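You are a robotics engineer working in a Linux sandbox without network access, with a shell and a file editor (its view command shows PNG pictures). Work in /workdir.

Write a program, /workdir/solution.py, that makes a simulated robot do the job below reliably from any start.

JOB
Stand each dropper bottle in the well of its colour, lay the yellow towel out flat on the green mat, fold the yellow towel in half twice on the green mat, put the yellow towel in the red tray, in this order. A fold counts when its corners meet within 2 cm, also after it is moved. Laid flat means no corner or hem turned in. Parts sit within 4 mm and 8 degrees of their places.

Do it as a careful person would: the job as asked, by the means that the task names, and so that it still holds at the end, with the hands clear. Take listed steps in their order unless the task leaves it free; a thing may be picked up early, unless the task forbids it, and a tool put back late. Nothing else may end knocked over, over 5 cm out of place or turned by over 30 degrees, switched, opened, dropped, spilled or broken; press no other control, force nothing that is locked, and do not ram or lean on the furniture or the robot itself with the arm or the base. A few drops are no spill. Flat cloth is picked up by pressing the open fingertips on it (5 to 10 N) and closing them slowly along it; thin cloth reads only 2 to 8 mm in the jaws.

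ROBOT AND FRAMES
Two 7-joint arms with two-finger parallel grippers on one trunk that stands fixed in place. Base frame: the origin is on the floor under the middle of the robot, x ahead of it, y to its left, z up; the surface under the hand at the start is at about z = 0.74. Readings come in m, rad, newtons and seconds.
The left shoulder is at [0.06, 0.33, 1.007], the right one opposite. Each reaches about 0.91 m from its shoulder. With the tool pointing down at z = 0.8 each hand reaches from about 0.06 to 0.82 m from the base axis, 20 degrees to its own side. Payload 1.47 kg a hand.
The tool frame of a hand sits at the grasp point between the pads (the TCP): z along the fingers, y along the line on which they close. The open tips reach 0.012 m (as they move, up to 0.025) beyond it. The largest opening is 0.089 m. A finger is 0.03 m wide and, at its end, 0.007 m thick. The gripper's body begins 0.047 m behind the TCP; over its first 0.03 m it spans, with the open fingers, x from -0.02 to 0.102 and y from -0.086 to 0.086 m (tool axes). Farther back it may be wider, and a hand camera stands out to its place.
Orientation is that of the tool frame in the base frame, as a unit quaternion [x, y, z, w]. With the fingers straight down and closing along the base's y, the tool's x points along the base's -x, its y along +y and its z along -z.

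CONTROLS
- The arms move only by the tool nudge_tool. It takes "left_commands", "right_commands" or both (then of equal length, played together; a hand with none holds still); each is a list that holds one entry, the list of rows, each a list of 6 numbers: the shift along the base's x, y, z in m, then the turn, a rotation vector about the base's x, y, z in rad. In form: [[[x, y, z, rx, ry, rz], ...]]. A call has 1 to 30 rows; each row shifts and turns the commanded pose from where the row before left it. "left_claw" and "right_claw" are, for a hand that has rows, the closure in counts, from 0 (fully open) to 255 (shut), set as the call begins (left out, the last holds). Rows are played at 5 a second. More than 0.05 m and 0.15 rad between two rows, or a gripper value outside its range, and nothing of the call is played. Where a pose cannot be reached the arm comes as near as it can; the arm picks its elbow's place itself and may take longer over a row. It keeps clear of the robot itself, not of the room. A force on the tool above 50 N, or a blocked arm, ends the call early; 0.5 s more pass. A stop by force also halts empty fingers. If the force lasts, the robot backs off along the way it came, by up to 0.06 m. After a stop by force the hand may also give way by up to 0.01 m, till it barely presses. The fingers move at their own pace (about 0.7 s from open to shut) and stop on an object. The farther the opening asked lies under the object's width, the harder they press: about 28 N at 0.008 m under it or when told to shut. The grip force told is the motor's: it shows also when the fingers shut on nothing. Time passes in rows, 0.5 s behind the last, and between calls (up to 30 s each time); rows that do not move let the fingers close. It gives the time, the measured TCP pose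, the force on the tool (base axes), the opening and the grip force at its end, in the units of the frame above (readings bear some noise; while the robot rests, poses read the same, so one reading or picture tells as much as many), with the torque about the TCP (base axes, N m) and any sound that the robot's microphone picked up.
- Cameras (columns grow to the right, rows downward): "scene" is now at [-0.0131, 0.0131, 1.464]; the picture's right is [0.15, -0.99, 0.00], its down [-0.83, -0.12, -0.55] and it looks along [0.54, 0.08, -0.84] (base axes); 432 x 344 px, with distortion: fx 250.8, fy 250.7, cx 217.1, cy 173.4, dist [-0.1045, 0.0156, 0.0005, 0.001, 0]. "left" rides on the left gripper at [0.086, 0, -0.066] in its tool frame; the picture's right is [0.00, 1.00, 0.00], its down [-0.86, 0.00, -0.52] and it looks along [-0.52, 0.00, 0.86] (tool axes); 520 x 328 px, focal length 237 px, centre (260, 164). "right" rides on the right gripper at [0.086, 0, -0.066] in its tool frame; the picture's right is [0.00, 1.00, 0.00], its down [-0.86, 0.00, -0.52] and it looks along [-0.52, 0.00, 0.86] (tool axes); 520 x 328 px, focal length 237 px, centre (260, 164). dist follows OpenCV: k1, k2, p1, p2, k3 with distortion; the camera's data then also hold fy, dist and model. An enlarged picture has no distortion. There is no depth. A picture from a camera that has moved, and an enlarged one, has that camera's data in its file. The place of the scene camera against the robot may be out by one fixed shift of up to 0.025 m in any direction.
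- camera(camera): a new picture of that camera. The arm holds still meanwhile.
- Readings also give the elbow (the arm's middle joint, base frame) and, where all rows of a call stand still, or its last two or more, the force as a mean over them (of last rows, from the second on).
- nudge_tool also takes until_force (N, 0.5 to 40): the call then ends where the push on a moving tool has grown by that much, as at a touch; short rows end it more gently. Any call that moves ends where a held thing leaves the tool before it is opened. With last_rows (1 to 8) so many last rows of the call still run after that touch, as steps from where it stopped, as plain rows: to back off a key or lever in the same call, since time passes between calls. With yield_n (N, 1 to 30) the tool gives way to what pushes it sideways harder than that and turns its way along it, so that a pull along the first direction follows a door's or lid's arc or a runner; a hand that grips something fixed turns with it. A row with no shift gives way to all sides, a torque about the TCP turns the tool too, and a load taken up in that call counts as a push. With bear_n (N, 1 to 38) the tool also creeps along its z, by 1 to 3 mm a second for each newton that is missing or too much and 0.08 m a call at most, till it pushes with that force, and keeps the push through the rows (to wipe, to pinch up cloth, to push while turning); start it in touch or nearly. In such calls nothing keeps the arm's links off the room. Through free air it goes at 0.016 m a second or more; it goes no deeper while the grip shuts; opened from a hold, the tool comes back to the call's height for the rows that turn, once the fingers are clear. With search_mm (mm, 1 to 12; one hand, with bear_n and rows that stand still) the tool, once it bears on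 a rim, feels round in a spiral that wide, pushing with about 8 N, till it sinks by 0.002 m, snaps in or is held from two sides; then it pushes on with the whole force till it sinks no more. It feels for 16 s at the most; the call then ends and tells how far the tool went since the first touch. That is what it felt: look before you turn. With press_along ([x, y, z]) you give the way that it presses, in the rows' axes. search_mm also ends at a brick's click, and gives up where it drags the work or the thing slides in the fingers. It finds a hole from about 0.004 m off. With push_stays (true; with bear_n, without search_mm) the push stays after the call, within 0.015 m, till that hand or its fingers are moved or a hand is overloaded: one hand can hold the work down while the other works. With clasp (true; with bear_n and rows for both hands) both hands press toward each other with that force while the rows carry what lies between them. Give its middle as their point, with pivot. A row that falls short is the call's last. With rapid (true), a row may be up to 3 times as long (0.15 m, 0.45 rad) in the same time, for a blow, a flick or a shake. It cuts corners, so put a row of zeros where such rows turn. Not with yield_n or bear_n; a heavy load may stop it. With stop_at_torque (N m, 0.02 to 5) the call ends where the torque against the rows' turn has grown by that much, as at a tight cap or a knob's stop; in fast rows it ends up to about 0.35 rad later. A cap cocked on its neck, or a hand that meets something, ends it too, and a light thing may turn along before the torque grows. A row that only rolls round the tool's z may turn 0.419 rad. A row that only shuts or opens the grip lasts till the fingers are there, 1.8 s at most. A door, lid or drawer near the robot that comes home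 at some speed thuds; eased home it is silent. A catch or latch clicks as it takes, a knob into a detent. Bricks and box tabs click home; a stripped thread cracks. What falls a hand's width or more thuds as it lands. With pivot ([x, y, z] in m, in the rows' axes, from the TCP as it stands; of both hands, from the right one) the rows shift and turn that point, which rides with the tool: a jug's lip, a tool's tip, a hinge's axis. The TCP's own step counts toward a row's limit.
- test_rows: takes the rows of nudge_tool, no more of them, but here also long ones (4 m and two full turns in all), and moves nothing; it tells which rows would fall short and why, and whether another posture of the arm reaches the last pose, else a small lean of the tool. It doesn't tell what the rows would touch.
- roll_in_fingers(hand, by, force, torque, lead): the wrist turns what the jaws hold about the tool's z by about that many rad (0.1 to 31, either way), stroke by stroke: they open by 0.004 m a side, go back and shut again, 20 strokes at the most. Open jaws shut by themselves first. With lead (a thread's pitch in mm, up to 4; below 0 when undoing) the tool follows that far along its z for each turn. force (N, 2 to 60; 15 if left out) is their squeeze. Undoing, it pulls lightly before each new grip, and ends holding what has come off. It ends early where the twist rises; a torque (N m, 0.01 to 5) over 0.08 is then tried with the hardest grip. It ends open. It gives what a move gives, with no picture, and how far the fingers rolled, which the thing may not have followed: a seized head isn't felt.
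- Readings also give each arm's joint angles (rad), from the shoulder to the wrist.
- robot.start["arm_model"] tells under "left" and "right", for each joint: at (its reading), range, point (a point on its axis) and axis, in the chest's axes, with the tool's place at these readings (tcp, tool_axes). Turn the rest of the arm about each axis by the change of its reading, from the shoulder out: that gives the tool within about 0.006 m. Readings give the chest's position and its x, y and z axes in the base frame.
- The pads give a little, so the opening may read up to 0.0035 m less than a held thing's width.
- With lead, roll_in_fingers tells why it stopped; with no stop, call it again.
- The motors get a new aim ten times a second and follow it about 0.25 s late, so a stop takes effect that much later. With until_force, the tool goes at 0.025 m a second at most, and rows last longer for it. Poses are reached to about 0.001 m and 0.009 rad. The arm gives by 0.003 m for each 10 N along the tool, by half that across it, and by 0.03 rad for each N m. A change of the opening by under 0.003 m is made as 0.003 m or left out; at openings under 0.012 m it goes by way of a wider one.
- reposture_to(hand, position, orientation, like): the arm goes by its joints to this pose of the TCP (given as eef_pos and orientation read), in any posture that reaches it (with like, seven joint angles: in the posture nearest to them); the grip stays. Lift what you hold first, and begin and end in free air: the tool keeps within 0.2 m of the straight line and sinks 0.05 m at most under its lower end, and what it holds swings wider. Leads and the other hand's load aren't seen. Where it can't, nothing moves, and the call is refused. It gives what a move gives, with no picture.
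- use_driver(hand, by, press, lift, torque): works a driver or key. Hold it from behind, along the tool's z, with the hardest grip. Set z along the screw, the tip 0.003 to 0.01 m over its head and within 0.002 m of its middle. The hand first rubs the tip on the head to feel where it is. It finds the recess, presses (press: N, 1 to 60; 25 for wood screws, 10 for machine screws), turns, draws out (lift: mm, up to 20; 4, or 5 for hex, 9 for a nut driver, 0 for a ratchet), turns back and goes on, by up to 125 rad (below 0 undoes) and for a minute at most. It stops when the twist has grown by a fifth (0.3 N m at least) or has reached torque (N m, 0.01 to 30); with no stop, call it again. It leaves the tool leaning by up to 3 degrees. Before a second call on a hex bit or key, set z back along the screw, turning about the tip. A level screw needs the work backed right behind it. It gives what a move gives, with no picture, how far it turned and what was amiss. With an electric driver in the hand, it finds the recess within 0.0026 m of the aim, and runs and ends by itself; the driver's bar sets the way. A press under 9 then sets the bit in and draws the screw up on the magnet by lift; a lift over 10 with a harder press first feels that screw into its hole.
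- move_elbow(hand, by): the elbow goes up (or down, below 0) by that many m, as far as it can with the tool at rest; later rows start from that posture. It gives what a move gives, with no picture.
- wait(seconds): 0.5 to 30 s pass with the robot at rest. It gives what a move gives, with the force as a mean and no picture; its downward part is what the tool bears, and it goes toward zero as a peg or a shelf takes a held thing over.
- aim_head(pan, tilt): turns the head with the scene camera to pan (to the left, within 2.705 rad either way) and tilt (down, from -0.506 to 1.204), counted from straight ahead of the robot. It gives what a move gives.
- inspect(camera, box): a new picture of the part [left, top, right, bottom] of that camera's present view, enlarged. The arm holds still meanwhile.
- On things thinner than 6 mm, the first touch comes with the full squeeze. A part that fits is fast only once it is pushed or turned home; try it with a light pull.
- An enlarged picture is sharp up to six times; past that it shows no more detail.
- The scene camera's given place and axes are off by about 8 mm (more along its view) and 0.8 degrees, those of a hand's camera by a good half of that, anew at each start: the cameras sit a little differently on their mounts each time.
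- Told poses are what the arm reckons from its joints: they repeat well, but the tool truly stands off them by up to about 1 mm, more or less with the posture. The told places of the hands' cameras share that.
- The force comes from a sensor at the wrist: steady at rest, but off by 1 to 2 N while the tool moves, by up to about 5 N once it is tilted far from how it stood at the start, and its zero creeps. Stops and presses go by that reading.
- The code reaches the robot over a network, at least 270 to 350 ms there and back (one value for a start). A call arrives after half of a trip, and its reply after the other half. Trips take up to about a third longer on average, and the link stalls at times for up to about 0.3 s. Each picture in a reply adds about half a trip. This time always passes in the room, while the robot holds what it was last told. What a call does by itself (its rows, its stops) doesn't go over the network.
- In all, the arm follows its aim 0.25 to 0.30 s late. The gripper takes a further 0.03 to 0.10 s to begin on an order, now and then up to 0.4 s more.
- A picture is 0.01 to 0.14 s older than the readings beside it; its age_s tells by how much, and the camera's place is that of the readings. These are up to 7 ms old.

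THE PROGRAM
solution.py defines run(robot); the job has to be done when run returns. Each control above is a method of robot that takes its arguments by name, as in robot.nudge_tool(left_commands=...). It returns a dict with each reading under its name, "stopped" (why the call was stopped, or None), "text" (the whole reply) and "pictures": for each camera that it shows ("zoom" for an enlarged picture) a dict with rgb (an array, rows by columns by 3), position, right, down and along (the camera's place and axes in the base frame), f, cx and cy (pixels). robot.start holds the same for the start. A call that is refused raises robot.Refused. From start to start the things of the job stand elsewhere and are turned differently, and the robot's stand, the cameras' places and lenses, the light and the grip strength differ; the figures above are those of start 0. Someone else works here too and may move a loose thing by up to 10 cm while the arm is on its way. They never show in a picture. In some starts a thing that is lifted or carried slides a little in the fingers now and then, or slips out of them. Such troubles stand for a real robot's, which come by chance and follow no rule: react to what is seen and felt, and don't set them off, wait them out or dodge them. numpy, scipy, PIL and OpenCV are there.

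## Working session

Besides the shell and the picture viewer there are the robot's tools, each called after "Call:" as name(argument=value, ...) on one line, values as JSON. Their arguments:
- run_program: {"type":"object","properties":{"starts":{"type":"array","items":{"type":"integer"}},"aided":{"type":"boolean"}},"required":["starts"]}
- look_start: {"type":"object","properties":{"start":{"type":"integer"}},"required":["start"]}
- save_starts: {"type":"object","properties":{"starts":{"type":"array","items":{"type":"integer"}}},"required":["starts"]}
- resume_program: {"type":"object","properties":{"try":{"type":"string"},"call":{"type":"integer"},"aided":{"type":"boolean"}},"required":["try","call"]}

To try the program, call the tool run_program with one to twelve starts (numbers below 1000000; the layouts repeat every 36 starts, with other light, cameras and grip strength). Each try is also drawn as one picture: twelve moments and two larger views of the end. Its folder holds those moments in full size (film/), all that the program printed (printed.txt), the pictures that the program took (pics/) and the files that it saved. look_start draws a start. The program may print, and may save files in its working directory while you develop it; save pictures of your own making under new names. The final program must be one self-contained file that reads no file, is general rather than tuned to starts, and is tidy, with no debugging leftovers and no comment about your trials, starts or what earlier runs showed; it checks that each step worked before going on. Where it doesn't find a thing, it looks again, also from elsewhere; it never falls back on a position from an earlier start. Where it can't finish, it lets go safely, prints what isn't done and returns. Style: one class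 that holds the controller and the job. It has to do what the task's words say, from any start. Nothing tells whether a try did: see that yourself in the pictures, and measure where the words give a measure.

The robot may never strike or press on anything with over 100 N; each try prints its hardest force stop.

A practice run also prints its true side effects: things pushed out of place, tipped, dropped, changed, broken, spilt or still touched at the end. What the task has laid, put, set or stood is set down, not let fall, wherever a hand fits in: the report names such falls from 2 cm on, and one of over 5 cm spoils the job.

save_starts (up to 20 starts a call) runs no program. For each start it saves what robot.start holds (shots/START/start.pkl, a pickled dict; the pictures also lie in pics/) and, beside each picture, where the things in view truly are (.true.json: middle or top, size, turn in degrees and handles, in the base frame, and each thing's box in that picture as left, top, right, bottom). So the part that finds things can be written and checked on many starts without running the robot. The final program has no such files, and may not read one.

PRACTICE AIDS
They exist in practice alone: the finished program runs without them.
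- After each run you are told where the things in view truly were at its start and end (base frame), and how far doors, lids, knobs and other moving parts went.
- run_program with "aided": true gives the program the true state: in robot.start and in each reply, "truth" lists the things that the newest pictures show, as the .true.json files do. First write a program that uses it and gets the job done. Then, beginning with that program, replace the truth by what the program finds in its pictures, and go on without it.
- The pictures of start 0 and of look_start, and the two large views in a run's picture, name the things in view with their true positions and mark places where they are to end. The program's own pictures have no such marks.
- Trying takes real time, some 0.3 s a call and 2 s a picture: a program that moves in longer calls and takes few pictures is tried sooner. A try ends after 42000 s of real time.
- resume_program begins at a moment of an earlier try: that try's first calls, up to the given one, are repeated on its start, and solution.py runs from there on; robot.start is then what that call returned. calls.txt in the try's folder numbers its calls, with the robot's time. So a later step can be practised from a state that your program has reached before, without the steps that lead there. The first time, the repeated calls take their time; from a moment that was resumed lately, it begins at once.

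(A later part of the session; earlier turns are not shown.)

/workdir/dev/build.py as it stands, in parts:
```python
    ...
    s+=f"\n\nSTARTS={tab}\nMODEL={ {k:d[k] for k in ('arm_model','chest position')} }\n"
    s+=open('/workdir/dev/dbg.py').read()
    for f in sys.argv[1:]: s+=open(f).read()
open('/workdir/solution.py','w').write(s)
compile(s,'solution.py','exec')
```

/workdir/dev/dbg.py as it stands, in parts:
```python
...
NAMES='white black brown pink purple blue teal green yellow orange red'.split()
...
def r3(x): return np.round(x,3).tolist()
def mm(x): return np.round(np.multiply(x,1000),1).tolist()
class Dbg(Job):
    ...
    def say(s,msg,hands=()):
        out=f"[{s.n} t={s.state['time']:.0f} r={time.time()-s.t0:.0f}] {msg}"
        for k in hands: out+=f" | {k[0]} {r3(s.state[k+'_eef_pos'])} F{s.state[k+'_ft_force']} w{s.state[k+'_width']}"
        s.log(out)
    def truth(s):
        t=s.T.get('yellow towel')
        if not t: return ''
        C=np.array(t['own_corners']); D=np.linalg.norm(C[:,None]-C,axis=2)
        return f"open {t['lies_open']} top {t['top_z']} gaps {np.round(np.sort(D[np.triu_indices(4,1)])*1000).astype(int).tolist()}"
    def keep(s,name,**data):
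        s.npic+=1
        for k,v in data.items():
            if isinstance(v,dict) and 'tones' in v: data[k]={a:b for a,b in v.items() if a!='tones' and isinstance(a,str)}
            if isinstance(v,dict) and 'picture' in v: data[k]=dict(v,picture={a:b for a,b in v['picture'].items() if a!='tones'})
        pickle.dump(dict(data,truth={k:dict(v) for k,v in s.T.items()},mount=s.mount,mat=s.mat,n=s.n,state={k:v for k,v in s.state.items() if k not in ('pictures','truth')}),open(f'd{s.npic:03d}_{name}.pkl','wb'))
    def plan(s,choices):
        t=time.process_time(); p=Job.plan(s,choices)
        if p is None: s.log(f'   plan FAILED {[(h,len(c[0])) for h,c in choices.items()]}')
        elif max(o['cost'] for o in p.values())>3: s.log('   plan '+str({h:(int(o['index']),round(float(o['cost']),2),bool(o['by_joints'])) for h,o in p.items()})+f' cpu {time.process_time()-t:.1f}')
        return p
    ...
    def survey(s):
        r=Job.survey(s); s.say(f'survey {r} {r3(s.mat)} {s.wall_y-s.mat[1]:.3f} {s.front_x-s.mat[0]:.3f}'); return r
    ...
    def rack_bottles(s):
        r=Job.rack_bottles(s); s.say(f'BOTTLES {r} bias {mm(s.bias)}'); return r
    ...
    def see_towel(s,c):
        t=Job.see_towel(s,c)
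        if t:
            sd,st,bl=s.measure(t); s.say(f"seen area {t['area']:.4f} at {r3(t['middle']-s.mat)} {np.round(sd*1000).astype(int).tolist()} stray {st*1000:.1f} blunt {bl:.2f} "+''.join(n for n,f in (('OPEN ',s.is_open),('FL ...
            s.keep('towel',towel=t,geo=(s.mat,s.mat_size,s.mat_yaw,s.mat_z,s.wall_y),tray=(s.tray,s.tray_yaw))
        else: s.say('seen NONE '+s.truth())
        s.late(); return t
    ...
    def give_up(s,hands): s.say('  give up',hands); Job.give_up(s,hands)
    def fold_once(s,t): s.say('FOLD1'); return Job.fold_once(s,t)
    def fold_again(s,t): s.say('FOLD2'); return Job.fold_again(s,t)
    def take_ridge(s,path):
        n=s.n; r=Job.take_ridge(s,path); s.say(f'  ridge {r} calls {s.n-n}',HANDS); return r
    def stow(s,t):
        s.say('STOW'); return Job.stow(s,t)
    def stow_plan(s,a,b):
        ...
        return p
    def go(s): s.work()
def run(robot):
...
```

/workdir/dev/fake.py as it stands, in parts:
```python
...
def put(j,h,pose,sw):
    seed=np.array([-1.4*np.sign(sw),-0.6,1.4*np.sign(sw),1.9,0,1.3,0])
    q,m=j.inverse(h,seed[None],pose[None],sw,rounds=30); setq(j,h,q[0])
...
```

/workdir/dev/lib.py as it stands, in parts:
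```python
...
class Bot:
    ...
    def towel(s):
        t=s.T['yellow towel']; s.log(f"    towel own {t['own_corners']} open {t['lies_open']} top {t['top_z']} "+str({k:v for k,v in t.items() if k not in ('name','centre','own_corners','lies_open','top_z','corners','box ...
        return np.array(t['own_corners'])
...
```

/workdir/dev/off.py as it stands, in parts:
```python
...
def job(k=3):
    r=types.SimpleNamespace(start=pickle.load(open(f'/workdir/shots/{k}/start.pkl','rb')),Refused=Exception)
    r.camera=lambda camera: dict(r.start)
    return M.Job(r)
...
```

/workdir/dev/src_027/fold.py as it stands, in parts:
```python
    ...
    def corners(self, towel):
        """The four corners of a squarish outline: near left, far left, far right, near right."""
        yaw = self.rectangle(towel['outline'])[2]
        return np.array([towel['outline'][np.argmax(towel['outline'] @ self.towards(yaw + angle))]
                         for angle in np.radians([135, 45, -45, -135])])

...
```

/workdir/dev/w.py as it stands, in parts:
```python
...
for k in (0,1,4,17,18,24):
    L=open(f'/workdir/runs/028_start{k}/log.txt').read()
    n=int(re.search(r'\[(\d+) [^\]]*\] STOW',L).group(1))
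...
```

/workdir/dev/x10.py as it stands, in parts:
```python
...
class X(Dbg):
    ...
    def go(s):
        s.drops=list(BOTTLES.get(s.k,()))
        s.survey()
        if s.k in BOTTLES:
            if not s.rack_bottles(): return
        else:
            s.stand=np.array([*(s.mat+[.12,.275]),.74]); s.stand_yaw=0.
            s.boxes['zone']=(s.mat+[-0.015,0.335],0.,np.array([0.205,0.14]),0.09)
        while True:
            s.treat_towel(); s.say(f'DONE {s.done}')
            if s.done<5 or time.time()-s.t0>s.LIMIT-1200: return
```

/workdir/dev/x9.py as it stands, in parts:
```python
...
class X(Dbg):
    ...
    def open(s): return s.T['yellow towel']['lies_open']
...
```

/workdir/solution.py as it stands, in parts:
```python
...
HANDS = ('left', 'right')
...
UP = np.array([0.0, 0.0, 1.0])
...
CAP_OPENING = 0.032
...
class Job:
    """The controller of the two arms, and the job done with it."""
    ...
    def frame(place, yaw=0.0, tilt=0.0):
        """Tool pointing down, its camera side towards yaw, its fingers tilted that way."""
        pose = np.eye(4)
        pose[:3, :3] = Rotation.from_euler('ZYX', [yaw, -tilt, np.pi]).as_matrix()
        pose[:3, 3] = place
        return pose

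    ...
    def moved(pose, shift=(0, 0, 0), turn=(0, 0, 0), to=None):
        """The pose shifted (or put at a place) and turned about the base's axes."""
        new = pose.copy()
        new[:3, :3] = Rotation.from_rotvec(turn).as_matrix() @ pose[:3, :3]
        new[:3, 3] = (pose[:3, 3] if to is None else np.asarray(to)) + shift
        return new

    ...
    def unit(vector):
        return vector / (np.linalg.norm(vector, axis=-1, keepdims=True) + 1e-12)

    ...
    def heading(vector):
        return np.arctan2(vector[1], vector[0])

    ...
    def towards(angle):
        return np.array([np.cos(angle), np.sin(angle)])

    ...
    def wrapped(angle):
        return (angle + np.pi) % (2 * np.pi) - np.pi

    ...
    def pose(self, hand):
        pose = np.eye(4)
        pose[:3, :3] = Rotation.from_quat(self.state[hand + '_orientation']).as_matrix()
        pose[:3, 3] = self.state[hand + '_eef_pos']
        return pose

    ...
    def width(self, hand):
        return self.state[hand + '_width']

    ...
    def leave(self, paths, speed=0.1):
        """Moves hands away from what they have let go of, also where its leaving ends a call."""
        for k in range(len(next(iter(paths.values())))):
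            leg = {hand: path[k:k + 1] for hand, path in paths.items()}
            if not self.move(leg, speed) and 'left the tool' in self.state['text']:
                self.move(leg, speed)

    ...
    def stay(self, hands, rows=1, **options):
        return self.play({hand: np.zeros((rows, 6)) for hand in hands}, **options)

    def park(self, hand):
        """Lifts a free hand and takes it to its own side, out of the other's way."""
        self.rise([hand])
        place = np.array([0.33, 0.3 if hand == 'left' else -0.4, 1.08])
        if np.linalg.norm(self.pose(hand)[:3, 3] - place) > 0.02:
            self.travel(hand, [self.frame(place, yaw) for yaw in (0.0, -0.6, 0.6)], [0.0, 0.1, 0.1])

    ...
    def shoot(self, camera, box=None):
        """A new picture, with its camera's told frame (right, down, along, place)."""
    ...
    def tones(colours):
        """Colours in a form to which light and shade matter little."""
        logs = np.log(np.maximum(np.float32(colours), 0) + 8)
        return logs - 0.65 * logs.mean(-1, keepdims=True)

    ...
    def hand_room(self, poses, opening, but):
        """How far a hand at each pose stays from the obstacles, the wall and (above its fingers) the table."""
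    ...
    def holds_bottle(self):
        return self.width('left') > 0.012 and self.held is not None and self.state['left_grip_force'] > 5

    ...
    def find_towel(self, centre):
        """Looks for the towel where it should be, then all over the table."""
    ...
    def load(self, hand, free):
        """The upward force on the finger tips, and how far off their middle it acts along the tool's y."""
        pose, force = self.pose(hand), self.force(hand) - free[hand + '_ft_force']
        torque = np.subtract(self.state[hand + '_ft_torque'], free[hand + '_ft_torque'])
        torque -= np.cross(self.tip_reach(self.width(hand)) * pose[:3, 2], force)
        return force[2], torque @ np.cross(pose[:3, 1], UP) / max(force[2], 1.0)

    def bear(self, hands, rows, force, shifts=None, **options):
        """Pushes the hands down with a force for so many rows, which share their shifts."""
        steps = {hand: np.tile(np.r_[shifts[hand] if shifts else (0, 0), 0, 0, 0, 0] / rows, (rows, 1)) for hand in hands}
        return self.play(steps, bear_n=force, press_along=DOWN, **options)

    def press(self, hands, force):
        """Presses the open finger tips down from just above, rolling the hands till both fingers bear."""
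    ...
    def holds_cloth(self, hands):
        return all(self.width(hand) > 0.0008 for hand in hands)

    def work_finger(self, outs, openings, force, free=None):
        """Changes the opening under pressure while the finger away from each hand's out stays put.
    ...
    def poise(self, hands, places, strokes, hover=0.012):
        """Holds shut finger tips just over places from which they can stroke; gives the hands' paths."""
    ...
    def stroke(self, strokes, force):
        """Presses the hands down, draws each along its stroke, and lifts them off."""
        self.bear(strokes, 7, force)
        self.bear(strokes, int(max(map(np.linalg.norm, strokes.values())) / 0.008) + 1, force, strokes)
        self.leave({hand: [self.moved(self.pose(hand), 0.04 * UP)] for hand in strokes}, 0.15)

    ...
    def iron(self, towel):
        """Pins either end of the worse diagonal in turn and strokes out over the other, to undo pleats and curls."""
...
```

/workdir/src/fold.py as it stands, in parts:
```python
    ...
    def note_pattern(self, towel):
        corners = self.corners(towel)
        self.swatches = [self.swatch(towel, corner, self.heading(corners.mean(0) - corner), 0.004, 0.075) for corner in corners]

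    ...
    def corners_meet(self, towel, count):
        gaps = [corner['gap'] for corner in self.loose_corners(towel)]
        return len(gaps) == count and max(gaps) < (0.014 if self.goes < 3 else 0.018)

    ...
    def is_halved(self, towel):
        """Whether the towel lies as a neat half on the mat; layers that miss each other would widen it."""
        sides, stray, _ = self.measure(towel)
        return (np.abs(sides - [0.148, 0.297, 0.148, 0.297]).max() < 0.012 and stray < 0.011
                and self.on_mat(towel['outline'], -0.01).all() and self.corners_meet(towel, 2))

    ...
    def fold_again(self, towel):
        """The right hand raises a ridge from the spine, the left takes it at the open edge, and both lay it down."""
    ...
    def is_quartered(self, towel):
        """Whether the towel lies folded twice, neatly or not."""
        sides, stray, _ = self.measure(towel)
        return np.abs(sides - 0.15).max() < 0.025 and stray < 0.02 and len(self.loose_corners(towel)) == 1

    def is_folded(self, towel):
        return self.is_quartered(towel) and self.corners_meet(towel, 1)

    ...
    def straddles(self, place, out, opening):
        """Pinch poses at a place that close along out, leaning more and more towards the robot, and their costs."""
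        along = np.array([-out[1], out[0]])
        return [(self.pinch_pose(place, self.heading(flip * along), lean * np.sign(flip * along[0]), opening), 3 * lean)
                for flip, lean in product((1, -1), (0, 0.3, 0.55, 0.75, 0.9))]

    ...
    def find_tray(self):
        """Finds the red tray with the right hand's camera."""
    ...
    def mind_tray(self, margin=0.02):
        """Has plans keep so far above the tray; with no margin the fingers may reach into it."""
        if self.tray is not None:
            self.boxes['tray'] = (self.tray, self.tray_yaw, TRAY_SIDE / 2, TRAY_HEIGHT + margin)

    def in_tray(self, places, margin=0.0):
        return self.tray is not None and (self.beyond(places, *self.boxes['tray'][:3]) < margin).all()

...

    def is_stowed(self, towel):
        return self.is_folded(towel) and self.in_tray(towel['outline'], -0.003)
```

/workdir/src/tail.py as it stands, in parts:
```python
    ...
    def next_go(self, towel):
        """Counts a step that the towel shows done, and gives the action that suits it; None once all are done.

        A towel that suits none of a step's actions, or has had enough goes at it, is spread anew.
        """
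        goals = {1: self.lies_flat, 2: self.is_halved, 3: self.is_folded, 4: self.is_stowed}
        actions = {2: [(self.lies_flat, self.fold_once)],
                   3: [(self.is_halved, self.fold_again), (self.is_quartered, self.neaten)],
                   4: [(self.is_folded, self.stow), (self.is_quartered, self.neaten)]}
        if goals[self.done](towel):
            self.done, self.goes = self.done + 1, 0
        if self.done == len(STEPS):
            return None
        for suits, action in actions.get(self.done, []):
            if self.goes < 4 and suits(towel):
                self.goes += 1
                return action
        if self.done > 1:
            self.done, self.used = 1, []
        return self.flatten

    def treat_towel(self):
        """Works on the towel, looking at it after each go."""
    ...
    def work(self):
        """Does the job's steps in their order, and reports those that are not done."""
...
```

```bash
cd /workdir; python3 - <<'E'
s=open('src/fold.py').read()
s=s.replace('''    def is_stowed(self, towel):
        return self.is_folded(towel) and self.in_tray(towel['outline'], -0.003)
''','''    def lies_in_tray(self, towel):
        return self.is_quartered(towel) and self.in_tray(towel['outline'], -0.003)

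    def is_stowed(self, towel):
        return self.lies_in_tray(towel) and self.corners_meet(towel, 1)
''')
open('src/fold.py','w').write(s)
s=open('src/tail.py').read()
s=s.replace("4: [(self.is_folded, self.stow), (self.is_quartered, self.neaten)]}","4: [(self.lies_in_tray, self.neaten), (self.is_quartered, self.stow)]}")
open('src/tail.py','w').write(s)
s=open('dev/dbg.py').read()
s=s.replace("""blunt {bl:.2f} "+''.join(n for n,f in (('OPEN ',s.is_open),('FLAT ',s.lies_flat),('HALF ',s.is_halved),('QUART ',s.is_quartered),('STOWED ',s.is_stowed)) if f(t))+'| '+s.truth())""",
"""blunt {bl.max():.2f} "+''.join(n for n,f in (('OPEN ',s.is_open),('FLAT ',s.lies_flat)) if f(t))+(f"est {[round(c['gap']*1000) for c in s.loose_corners(t)]} " if s.done>1 else '')+'| '+s.truth())""")
s=s.replace("""    def go(s): s.work()""","""    def iron(s,t):
        r=Job.iron(s,t); s.say(f'IRON {r}'); return r
    def neaten(s,t): s.say('NEATEN'); return Job.neaten(s,t)
    def push_bottle(s,w,p):
        r=Job.push_bottle(s,w,p); s.say(f'pushed {NAMES[w]} {r}',['left']); return r
    def fallen_plan(s,w):
        r=Job.fallen_plan(s,w); s.say(f"  fallen plan {NAMES[w]} "+('NONE' if not r else f"upright {r[4][2]} opening {r[2]} cost {r[0]['left']['cost']:.1f}")); return r
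    def feel_for_bottle(s,w):
        r=Job.feel_for_bottle(s,w); s.say(f'felt {NAMES[w]} {r}'); return r
    def go(s): s.work()""")
s=s.replace("""    def loose_dummy""","")
open('dev/dbg.py','w').write(s)
E
cat > dev/x11.py <<'E'
BOTTLES={33:'wall drop',14:'stand drop',13:'stand wall',21:'drop stand'}
ORDER=[3,22,15,19,25,27,29,35,33,14,13,21]
KINDS={'A':(0.008,0.043,0.1),'B':(0.002,0.026,0.12),'V':(0.008,0.04,0.1)}
COMBOS=['As','Bp','Vp','Bs','Ap','Vs']
class X(Dbg):
    LIMIT=8500
    drop=None; knocks=None; repairs=0; nlay=7
    def loose_corners(s,t):
        if 'lc' not in t: t['lc']=Job.loose_corners(s,t)
        return t['lc']
    # ---- bottles
    def rack_bottle(s,w,plan):
        if s.knocks is None:
            F=s.feet; s.knocks={}
            for kind in BOTTLES[s.k].split():
                free=[v for v in F if v not in s.knocks]
                if kind=='wall': v=sorted(free,key=lambda v:-F[v][1])[1]
                elif kind=='stand': v=min(free,key=lambda v:np.linalg.norm(F[v]-s.stand+[0.12,0,0]))
                else: v=min(free,key=lambda v:np.linalg.norm(F[v]-s.stand+[0.17,-0.06,0]))
                s.knocks[v]=kind
        kind=s.knocks.pop(w,None)
        if kind in ('wall','stand'):
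            s.enter(plan,CAP_OPENING); g=plan['left']['path'][1]; s.move({'left':[s.moved(g,0.03*UP),g]},speed=0.1)
            c=s.unit(g[:3,1]*[1,1,0]); c*=np.sign(c@([0.3,1,0] if kind=='wall' else [1,0.1,0]))
            if s.hand_room([s.moved(g,0.05*c)],CAP_OPENING,w)[0]<0.002: c=-c
            s.move({'left':[s.moved(g,0.048*c)]},speed=0.025,until_force=5); s.leave({'left':[s.moved(s.pose('left'),0.1*UP)]}); s.say(f'KNOCKED {NAMES[w]} {r3(c)}'); return False
        s.drop=w if kind else None
        return Dbg.rack_bottle(s,w,plan)
    def move(s,paths,*a,**k):
        if s.drop is not None and s.holds_bottle():
            s.drop=None; p=s.pose('left')
            Job.move(s,{'left':[s.moved(p,0.05*UP),s.moved(p,0.06*UP,[0.15,0.2,0])]}); s.stay(['left'],opening=0.032); s.stay(['left'],opening=0.01); s.say('DROPPED'); return False
        return Job.move(s,paths,*a,**k)
    # ---- fold 2 lay
    def lay_path(s,hand,grip,crease,centre,way,low):
        path=Job.lay_path(s,hand,grip,crease,centre,way,low); s.nlay=7
        if low<0.01 or s.lay==0: return path
        w=np.r_[way,0]; last=s.moved(path[4],0.02*w-0.011*UP)
        if s.lay==2:
            tip=last[:3,3]+0.025*last[:3,2]; last=s.moved(last,turn=0.4*np.cross(UP,w)); last=s.moved(last,0.004*UP,to=tip-0.025*last[:3,2])
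        s.nlay=8
        return path[:5]+[last,s.moved(last,(path[5]-path[4])[:3,3]+0.005*UP),s.moved(path[6],0.02*w)]
    def lay_fold(s,plan):
        paths={hand:plan[hand]['path'][-s.nlay:] for hand in HANDS}
        if not (s.move({h:paths[h][:2] for h in HANDS},speed=0.15,settle=2) and s.holds_cloth(HANDS) and s.move({h:paths[h][2:-2] for h in HANDS},speed=0.12)):
            s.say('  laid False',HANDS); return False
        s.stay(HANDS,2,opening=0.03); s.leave({h:paths[h][-2:] for h in HANDS}); s.say(f'  laid L{s.lay if s.nlay==8 else 0}'); return True
    # ---- carrying
    def spot(s,t,kind):
        if kind!='V': return s.spine(t,0.5)
        c,=s.loose_corners(t); C=s.corners(t); v=C[np.linalg.norm(C-c['place'],axis=1).argmax()]; return v,s.unit(v-t['middle'])
    def carry(s,t,combo,real):
        kind,rel=combo; inset,opening,roll=KINDS[kind]; spine,out=s.spot(t,kind); s.say(f"CARRY {combo} {'real' if real else 'mini'}")
        paths,costs=[],[]
        if real: s.find_tray()
        for grip,cost in s.straddles(spine-inset*out,out,opening):
            grip=s.moved(grip,turn=roll*np.array([-out[1],out[0],0]))
            if not real:
                paths.append([s.moved(grip,[*(a*out),h]) for a,h in ((0,0.08),(0,0),(0.005,0.04),(0.012,0.045),(0.04,0.012),(0.04,0.09))]); costs.append(cost); continue
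            for quarter,skew in product(range(4),(0,0.25,-0.25)):
                way=s.towards(s.tray_yaw+quarter*np.pi/2+skew+(kind=='V')*np.pi/4); turn=s.wrapped(s.heading(way)-s.heading(out))
                if abs(turn)<1.7:
                    offset=Rotation.from_rotvec(turn*UP).apply(grip[:3,3]-[*spine,0]); e={'A':0.067,'B':0.07,'V':0.095}[kind]
                    paths.append([s.moved(grip,0.08*UP),grip,s.moved(grip,[*(0.01*out),0.045])]+[s.moved(grip,offset,turn*UP,to=[*(s.tray+run*way),h]) for run,h in ((-0.078-e,0.055),(-0.045,0.06),(e-0.032,0.05),(e,0.014),(e,0.09))])
                    costs.append(cost+6*abs(skew)+0.7*abs(turn))
        s.mind_tray(0.0 if real else 0.02); plan=s.plan({'right':(paths,costs)}); s.mind_tray()
        if not plan or not s.enter(plan,opening): s.say('  no plan'); return None
        path=plan['right']['path']
        s.move({'right':[s.moved(path[1],0.022*UP)]},speed=0.15,settle=2); free=s.state; s.press(plan,10); off=s.load('right',free)
        s.work_finger({'right':out},np.linspace(opening-0.008,0.012,4 if opening>0.03 else 2),10); s.bear(plan,2,10,opening=0); w0=s.width('right')
        if not (s.holds_cloth(plan) and s.move({'right':path[2:3]},speed=0.1) and s.holds_cloth(plan) and s.move({'right':path[3:-2]},speed=0.12,settle=2)):
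            s.say(f'  lost {w0}'); s.give_up(plan); return t['middle']
        free=s.state; s.say(f"  held {w0} {s.width('right')} off {off[1]:.3f} lean {np.arcsin(abs(path[1][2,0])):.2f}"); s.keep('grip',pic=s.shoot('right'))
        s.move({'right':path[-2:-1]},speed=0.05,until_force=4); way=s.unit((path[-2]-path[-3])[:2,3])
        if rel=='s': s.bear(plan,5,5); s.work_finger({'right':-way},(0.018,0.03,0.042,0.054),6,free)
        else: s.stay(plan,3,opening=0.035 if kind!='B' else 0.024)
        s.leave({'right':[s.moved(s.pose('right'),0.08*UP)]})
        if real: s.find_tray()
        return s.tray if real else t['middle']+0.04*out
    def brush(s,t):
        c,=s.loose_corners(t); err=c['tip']-c['place']; err=s.unit(err)*max(np.linalg.norm(err),0.012) if np.linalg.norm(err)>0.008 else -0.015*s.towards(c['inward'])
        s.say(f'BRUSH {mm(err)}'); s.mind_tray(-0.012); ok=s.poise(['right'],[c['place']+0.04*s.towards(c['inward'])],[err],0.025); s.mind_tray()
        if ok: s.bear(['right'],4,4); s.stroke({'right':err},4)
        return t['middle']
    def neaten(s,t):
        s.repairs+=1
        return Dbg.neaten(s,t) if (s.repairs+s.i)%3 else s.brush(t)
    def true_gap(s):
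        C=np.array(s.T['yellow towel']['own_corners']); return cdist(C,C).max()
    def look(s,c): s.park('right'); return s.find_towel(c)
    def mend(s,t,n):
        for _ in range(n):
            if not (t and s.is_quartered(t)) or max(s.true_gap(),s.loose_corners(t)[0]['gap'])<0.0135: break
            s.park('right'); t=s.find_towel(s.neaten(t))
        return t
    def stow(s,t):
        for c in range(3):
            if time.time()-s.t0>s.LIMIT-1000: break
            spine,out=s.spine(t,0.5)
            if s.in_tray(spine+0.05*out,0.04): break
            s.cyc+=1; at=s.carry(t,COMBOS[s.cyc%6],False)
            if at is None: break
            t=s.mend(s.find_towel(at),2)
            if not (t and s.is_quartered(t)): return s.mat
            s.park('right')
        s.cyc+=1; at=s.carry(t,COMBOS[s.cyc%6],True)
        if at is None: at=s.carry(t,'Ap',True)
        s.mend(s.find_towel(t['middle'] if at is None else at),3); s.goes=4
        return s.tray
    def go(s):
        s.i=ORDER.index(s.k); s.lay=(1,2,1,2,0)[s.i%5]; s.cyc=s.i
        s.survey()
        if s.k in BOTTLES:
            if not s.rack_bottles(): return
        else:
            s.stand=np.array([*(s.mat+[.12,.275]),.74]); s.stand_yaw=0.
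            s.boxes['zone']=(s.mat+[-0.015,0.335],0.,np.array([0.205,0.14]),0.09)
        while True:
            s.done=1; s.treat_towel(); s.say(f'DONE {s.done}'); s.lay=3-s.lay if s.lay else 1
            if s.done<5 or time.time()-s.t0>s.LIMIT-600: return
E
python3 dev/build.py dev/x11.py; python3 -m pyflakes solution.py 2>/dev/null | head; cd dev; cat > t11.py <<'E'
"offline plan check of carry variants"
from fake import *
src=open('/workdir/solution.py').read(); m=types.ModuleType('x'); exec(compile(src,'x','exec'),m.__dict__)
class Stop(Exception): pass
for k in (1,4,18,24):
    D=load(f'028_start{k}','towel'); r=job(k).robot; j=m.X(r); j.i=0; j.log=lambda x:None; j.state=dict(j.state)
    j.keep=lambda *a,**k:None; j.find_tray=lambda:True
    for h,p,sw in (('left',[0.33,0.3,1.08],0.7),('right',[0.33,-0.4,1.08],0.0)): put(j,h,j.frame(p),sw)
    def enter(plan,o=None): print('   plan',{h:round(v['cost'],1) for h,v in plan.items()},end=''); return False
    j.enter=enter; j.give_up=lambda h:None; j.clutter=.03; last=None
    for d in D:
        j.mat,j.mat_size,j.mat_yaw,j.mat_z,j.wall_y=d['geo']; j.mount=d['mount']; t=d['towel']; t['picture']['tones']=j.tones(t['picture']['rgb']); t.setdefault('height',j.mat_z+0.002)
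        j.tray,j.tray_yaw=d['tray']; j.mind_tray(); C=np.array(d['truth']['yellow towel']['own_corners'])
        if last is not None and np.abs(C-last).max()<0.001: continue
        last=C
        if t['area']>0.084: j.note_pattern(t); continue
        if not j.swatches: continue
        if j.is_halved(t):
            for j.lay in (0,1,2): print(k,'fold2',j.lay,end=''); j.fold_again(t); print()
        if j.is_quartered(t):
            if not j.in_tray(t['middle']):
                for c in 'ABV':
                    for real in (0,1): print(k,c,real,end=''); j.carry(t,c+'p',real)
                print()
            print(k,'neaten',j.lies_in_tray(t),end=''); m.Job.neaten(j,t); print(' brush',end=''); j.brush(t); print()
E
timeout 500 python3 t11.py
```

```text
1 fold2 0   plan {'right': np.float64(0.7), 'left': np.float64(1.0)}
1 fold2 1   plan {'right': np.float64(0.8), 'left': np.float64(1.0)}
1 fold2 2
1 A 0   plan {'right': np.float64(0.1)}1 A 1   plan {'right': np.float64(2.3)}1 B 0   plan {'right': np.float64(0.1)}1 B 1   plan {'right': np.float64(2.3)}1 V 0   plan {'right': np.float64(0.1)}1 V 1   plan {'right': np.float64(2.2)}
1 neaten False   plan {'right': np.float64(0.1)} brush   plan {'right': np.float64(0.1)}
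1 neaten True   plan {'right': np.float64(1.7)} brush   plan {'right': np.float64(0.5)}
4 fold2 0   plan {'right': np.float64(0.1), 'left': np.float64(1.4)}
4 fold2 1   plan {'right': np.float64(0.1), 'left': np.float64(1.4)}
4 fold2 2
4 A 0   plan {'right': np.float64(0.1)}4 A 1   plan {'right': np.float64(2.0)}4 B 0   plan {'right': np.float64(0.1)}4 B 1   plan {'right': np.float64(2.0)}4 V 0   plan {'right': np.float64(0.1)}4 V 1
4 neaten False   plan {'right': np.float64(0.1)} brush   plan {'right': np.float64(0.1)}
4 neaten True   plan {'right': np.float64(2.0)} brush   plan {'right': np.float64(1.4)}
18 fold2 0   plan {'right': np.float64(1.9), 'left': np.float64(2.1)}
18 fold2 1   plan {'right': np.float64(2.0), 'left': np.float64(2.1)}
18 fold2 2
18 A 0   plan {'right': np.float64(0.1)}18 A 1   plan {'right': np.float64(3.2)}18 B 0   plan {'right': np.float64(0.1)}18 B 1   plan {'right': np.float64(3.2)}18 V 0   plan {'right': np.float64(0.1)}18 V 1
18 neaten False   plan {'right': np.float64(0.1)} brush   plan {'right': np.float64(0.4)}
18 neaten True   plan {'right': np.float64(3.0)} brush
24 fold2 0   plan {'right': np.float64(0.6), 'left': np.float64(1.0)}
24 fold2 1   plan {'right': np.float64(0.7), 'left': np.float64(1.0)}
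24 fold2 2   plan {'right': np.float64(1.9), 'left': np.float64(2.9)}
24 A 0   plan {'right': np.float64(0.1)}24 A 1   plan {'right': np.float64(1.6)}24 B 0   plan {'right': np.float64(0.1)}24 B 1   plan {'right': np.float64(2.3)}24 V 0   plan {'right': np.float64(0.1)}24 V 1   plan {'right': np.float64(3.0)}
24 neaten False   plan {'right': np.float64(0.1)} brush   plan {'right': np.float64(0.1)}
24 neaten True   plan {'right': np.float64(1.7)} brush   plan {'right': np.float64(0.5)}
```

```bash
cd /workdir; python3 - <<'E'
s=open('dev/x11.py').read()
s=s.replace("turn=0.4*np.cross(UP,w)); last=s.moved(last,0.004*UP","turn=0.3*np.cross(UP,w)); last=s.moved(last,0.003*UP")
s=s.replace("    # ---- carrying","""    def fold_again(s,t):
        n=s.n; r=Dbg.fold_again(s,t)
        if s.n==n and s.lay==2: s.lay=1; r=Dbg.fold_again(s,t)
        return r
    # ---- carrying""")
s=s.replace("s.lay=(1,2,1,2,0)[s.i%5]","s.lay=(1,2)[s.i%2]")
open('dev/x11.py','w').write(s)
E
python3 dev/build.py dev/x11.py; cp -r src dev/src_029
```

```text
(no output)
```

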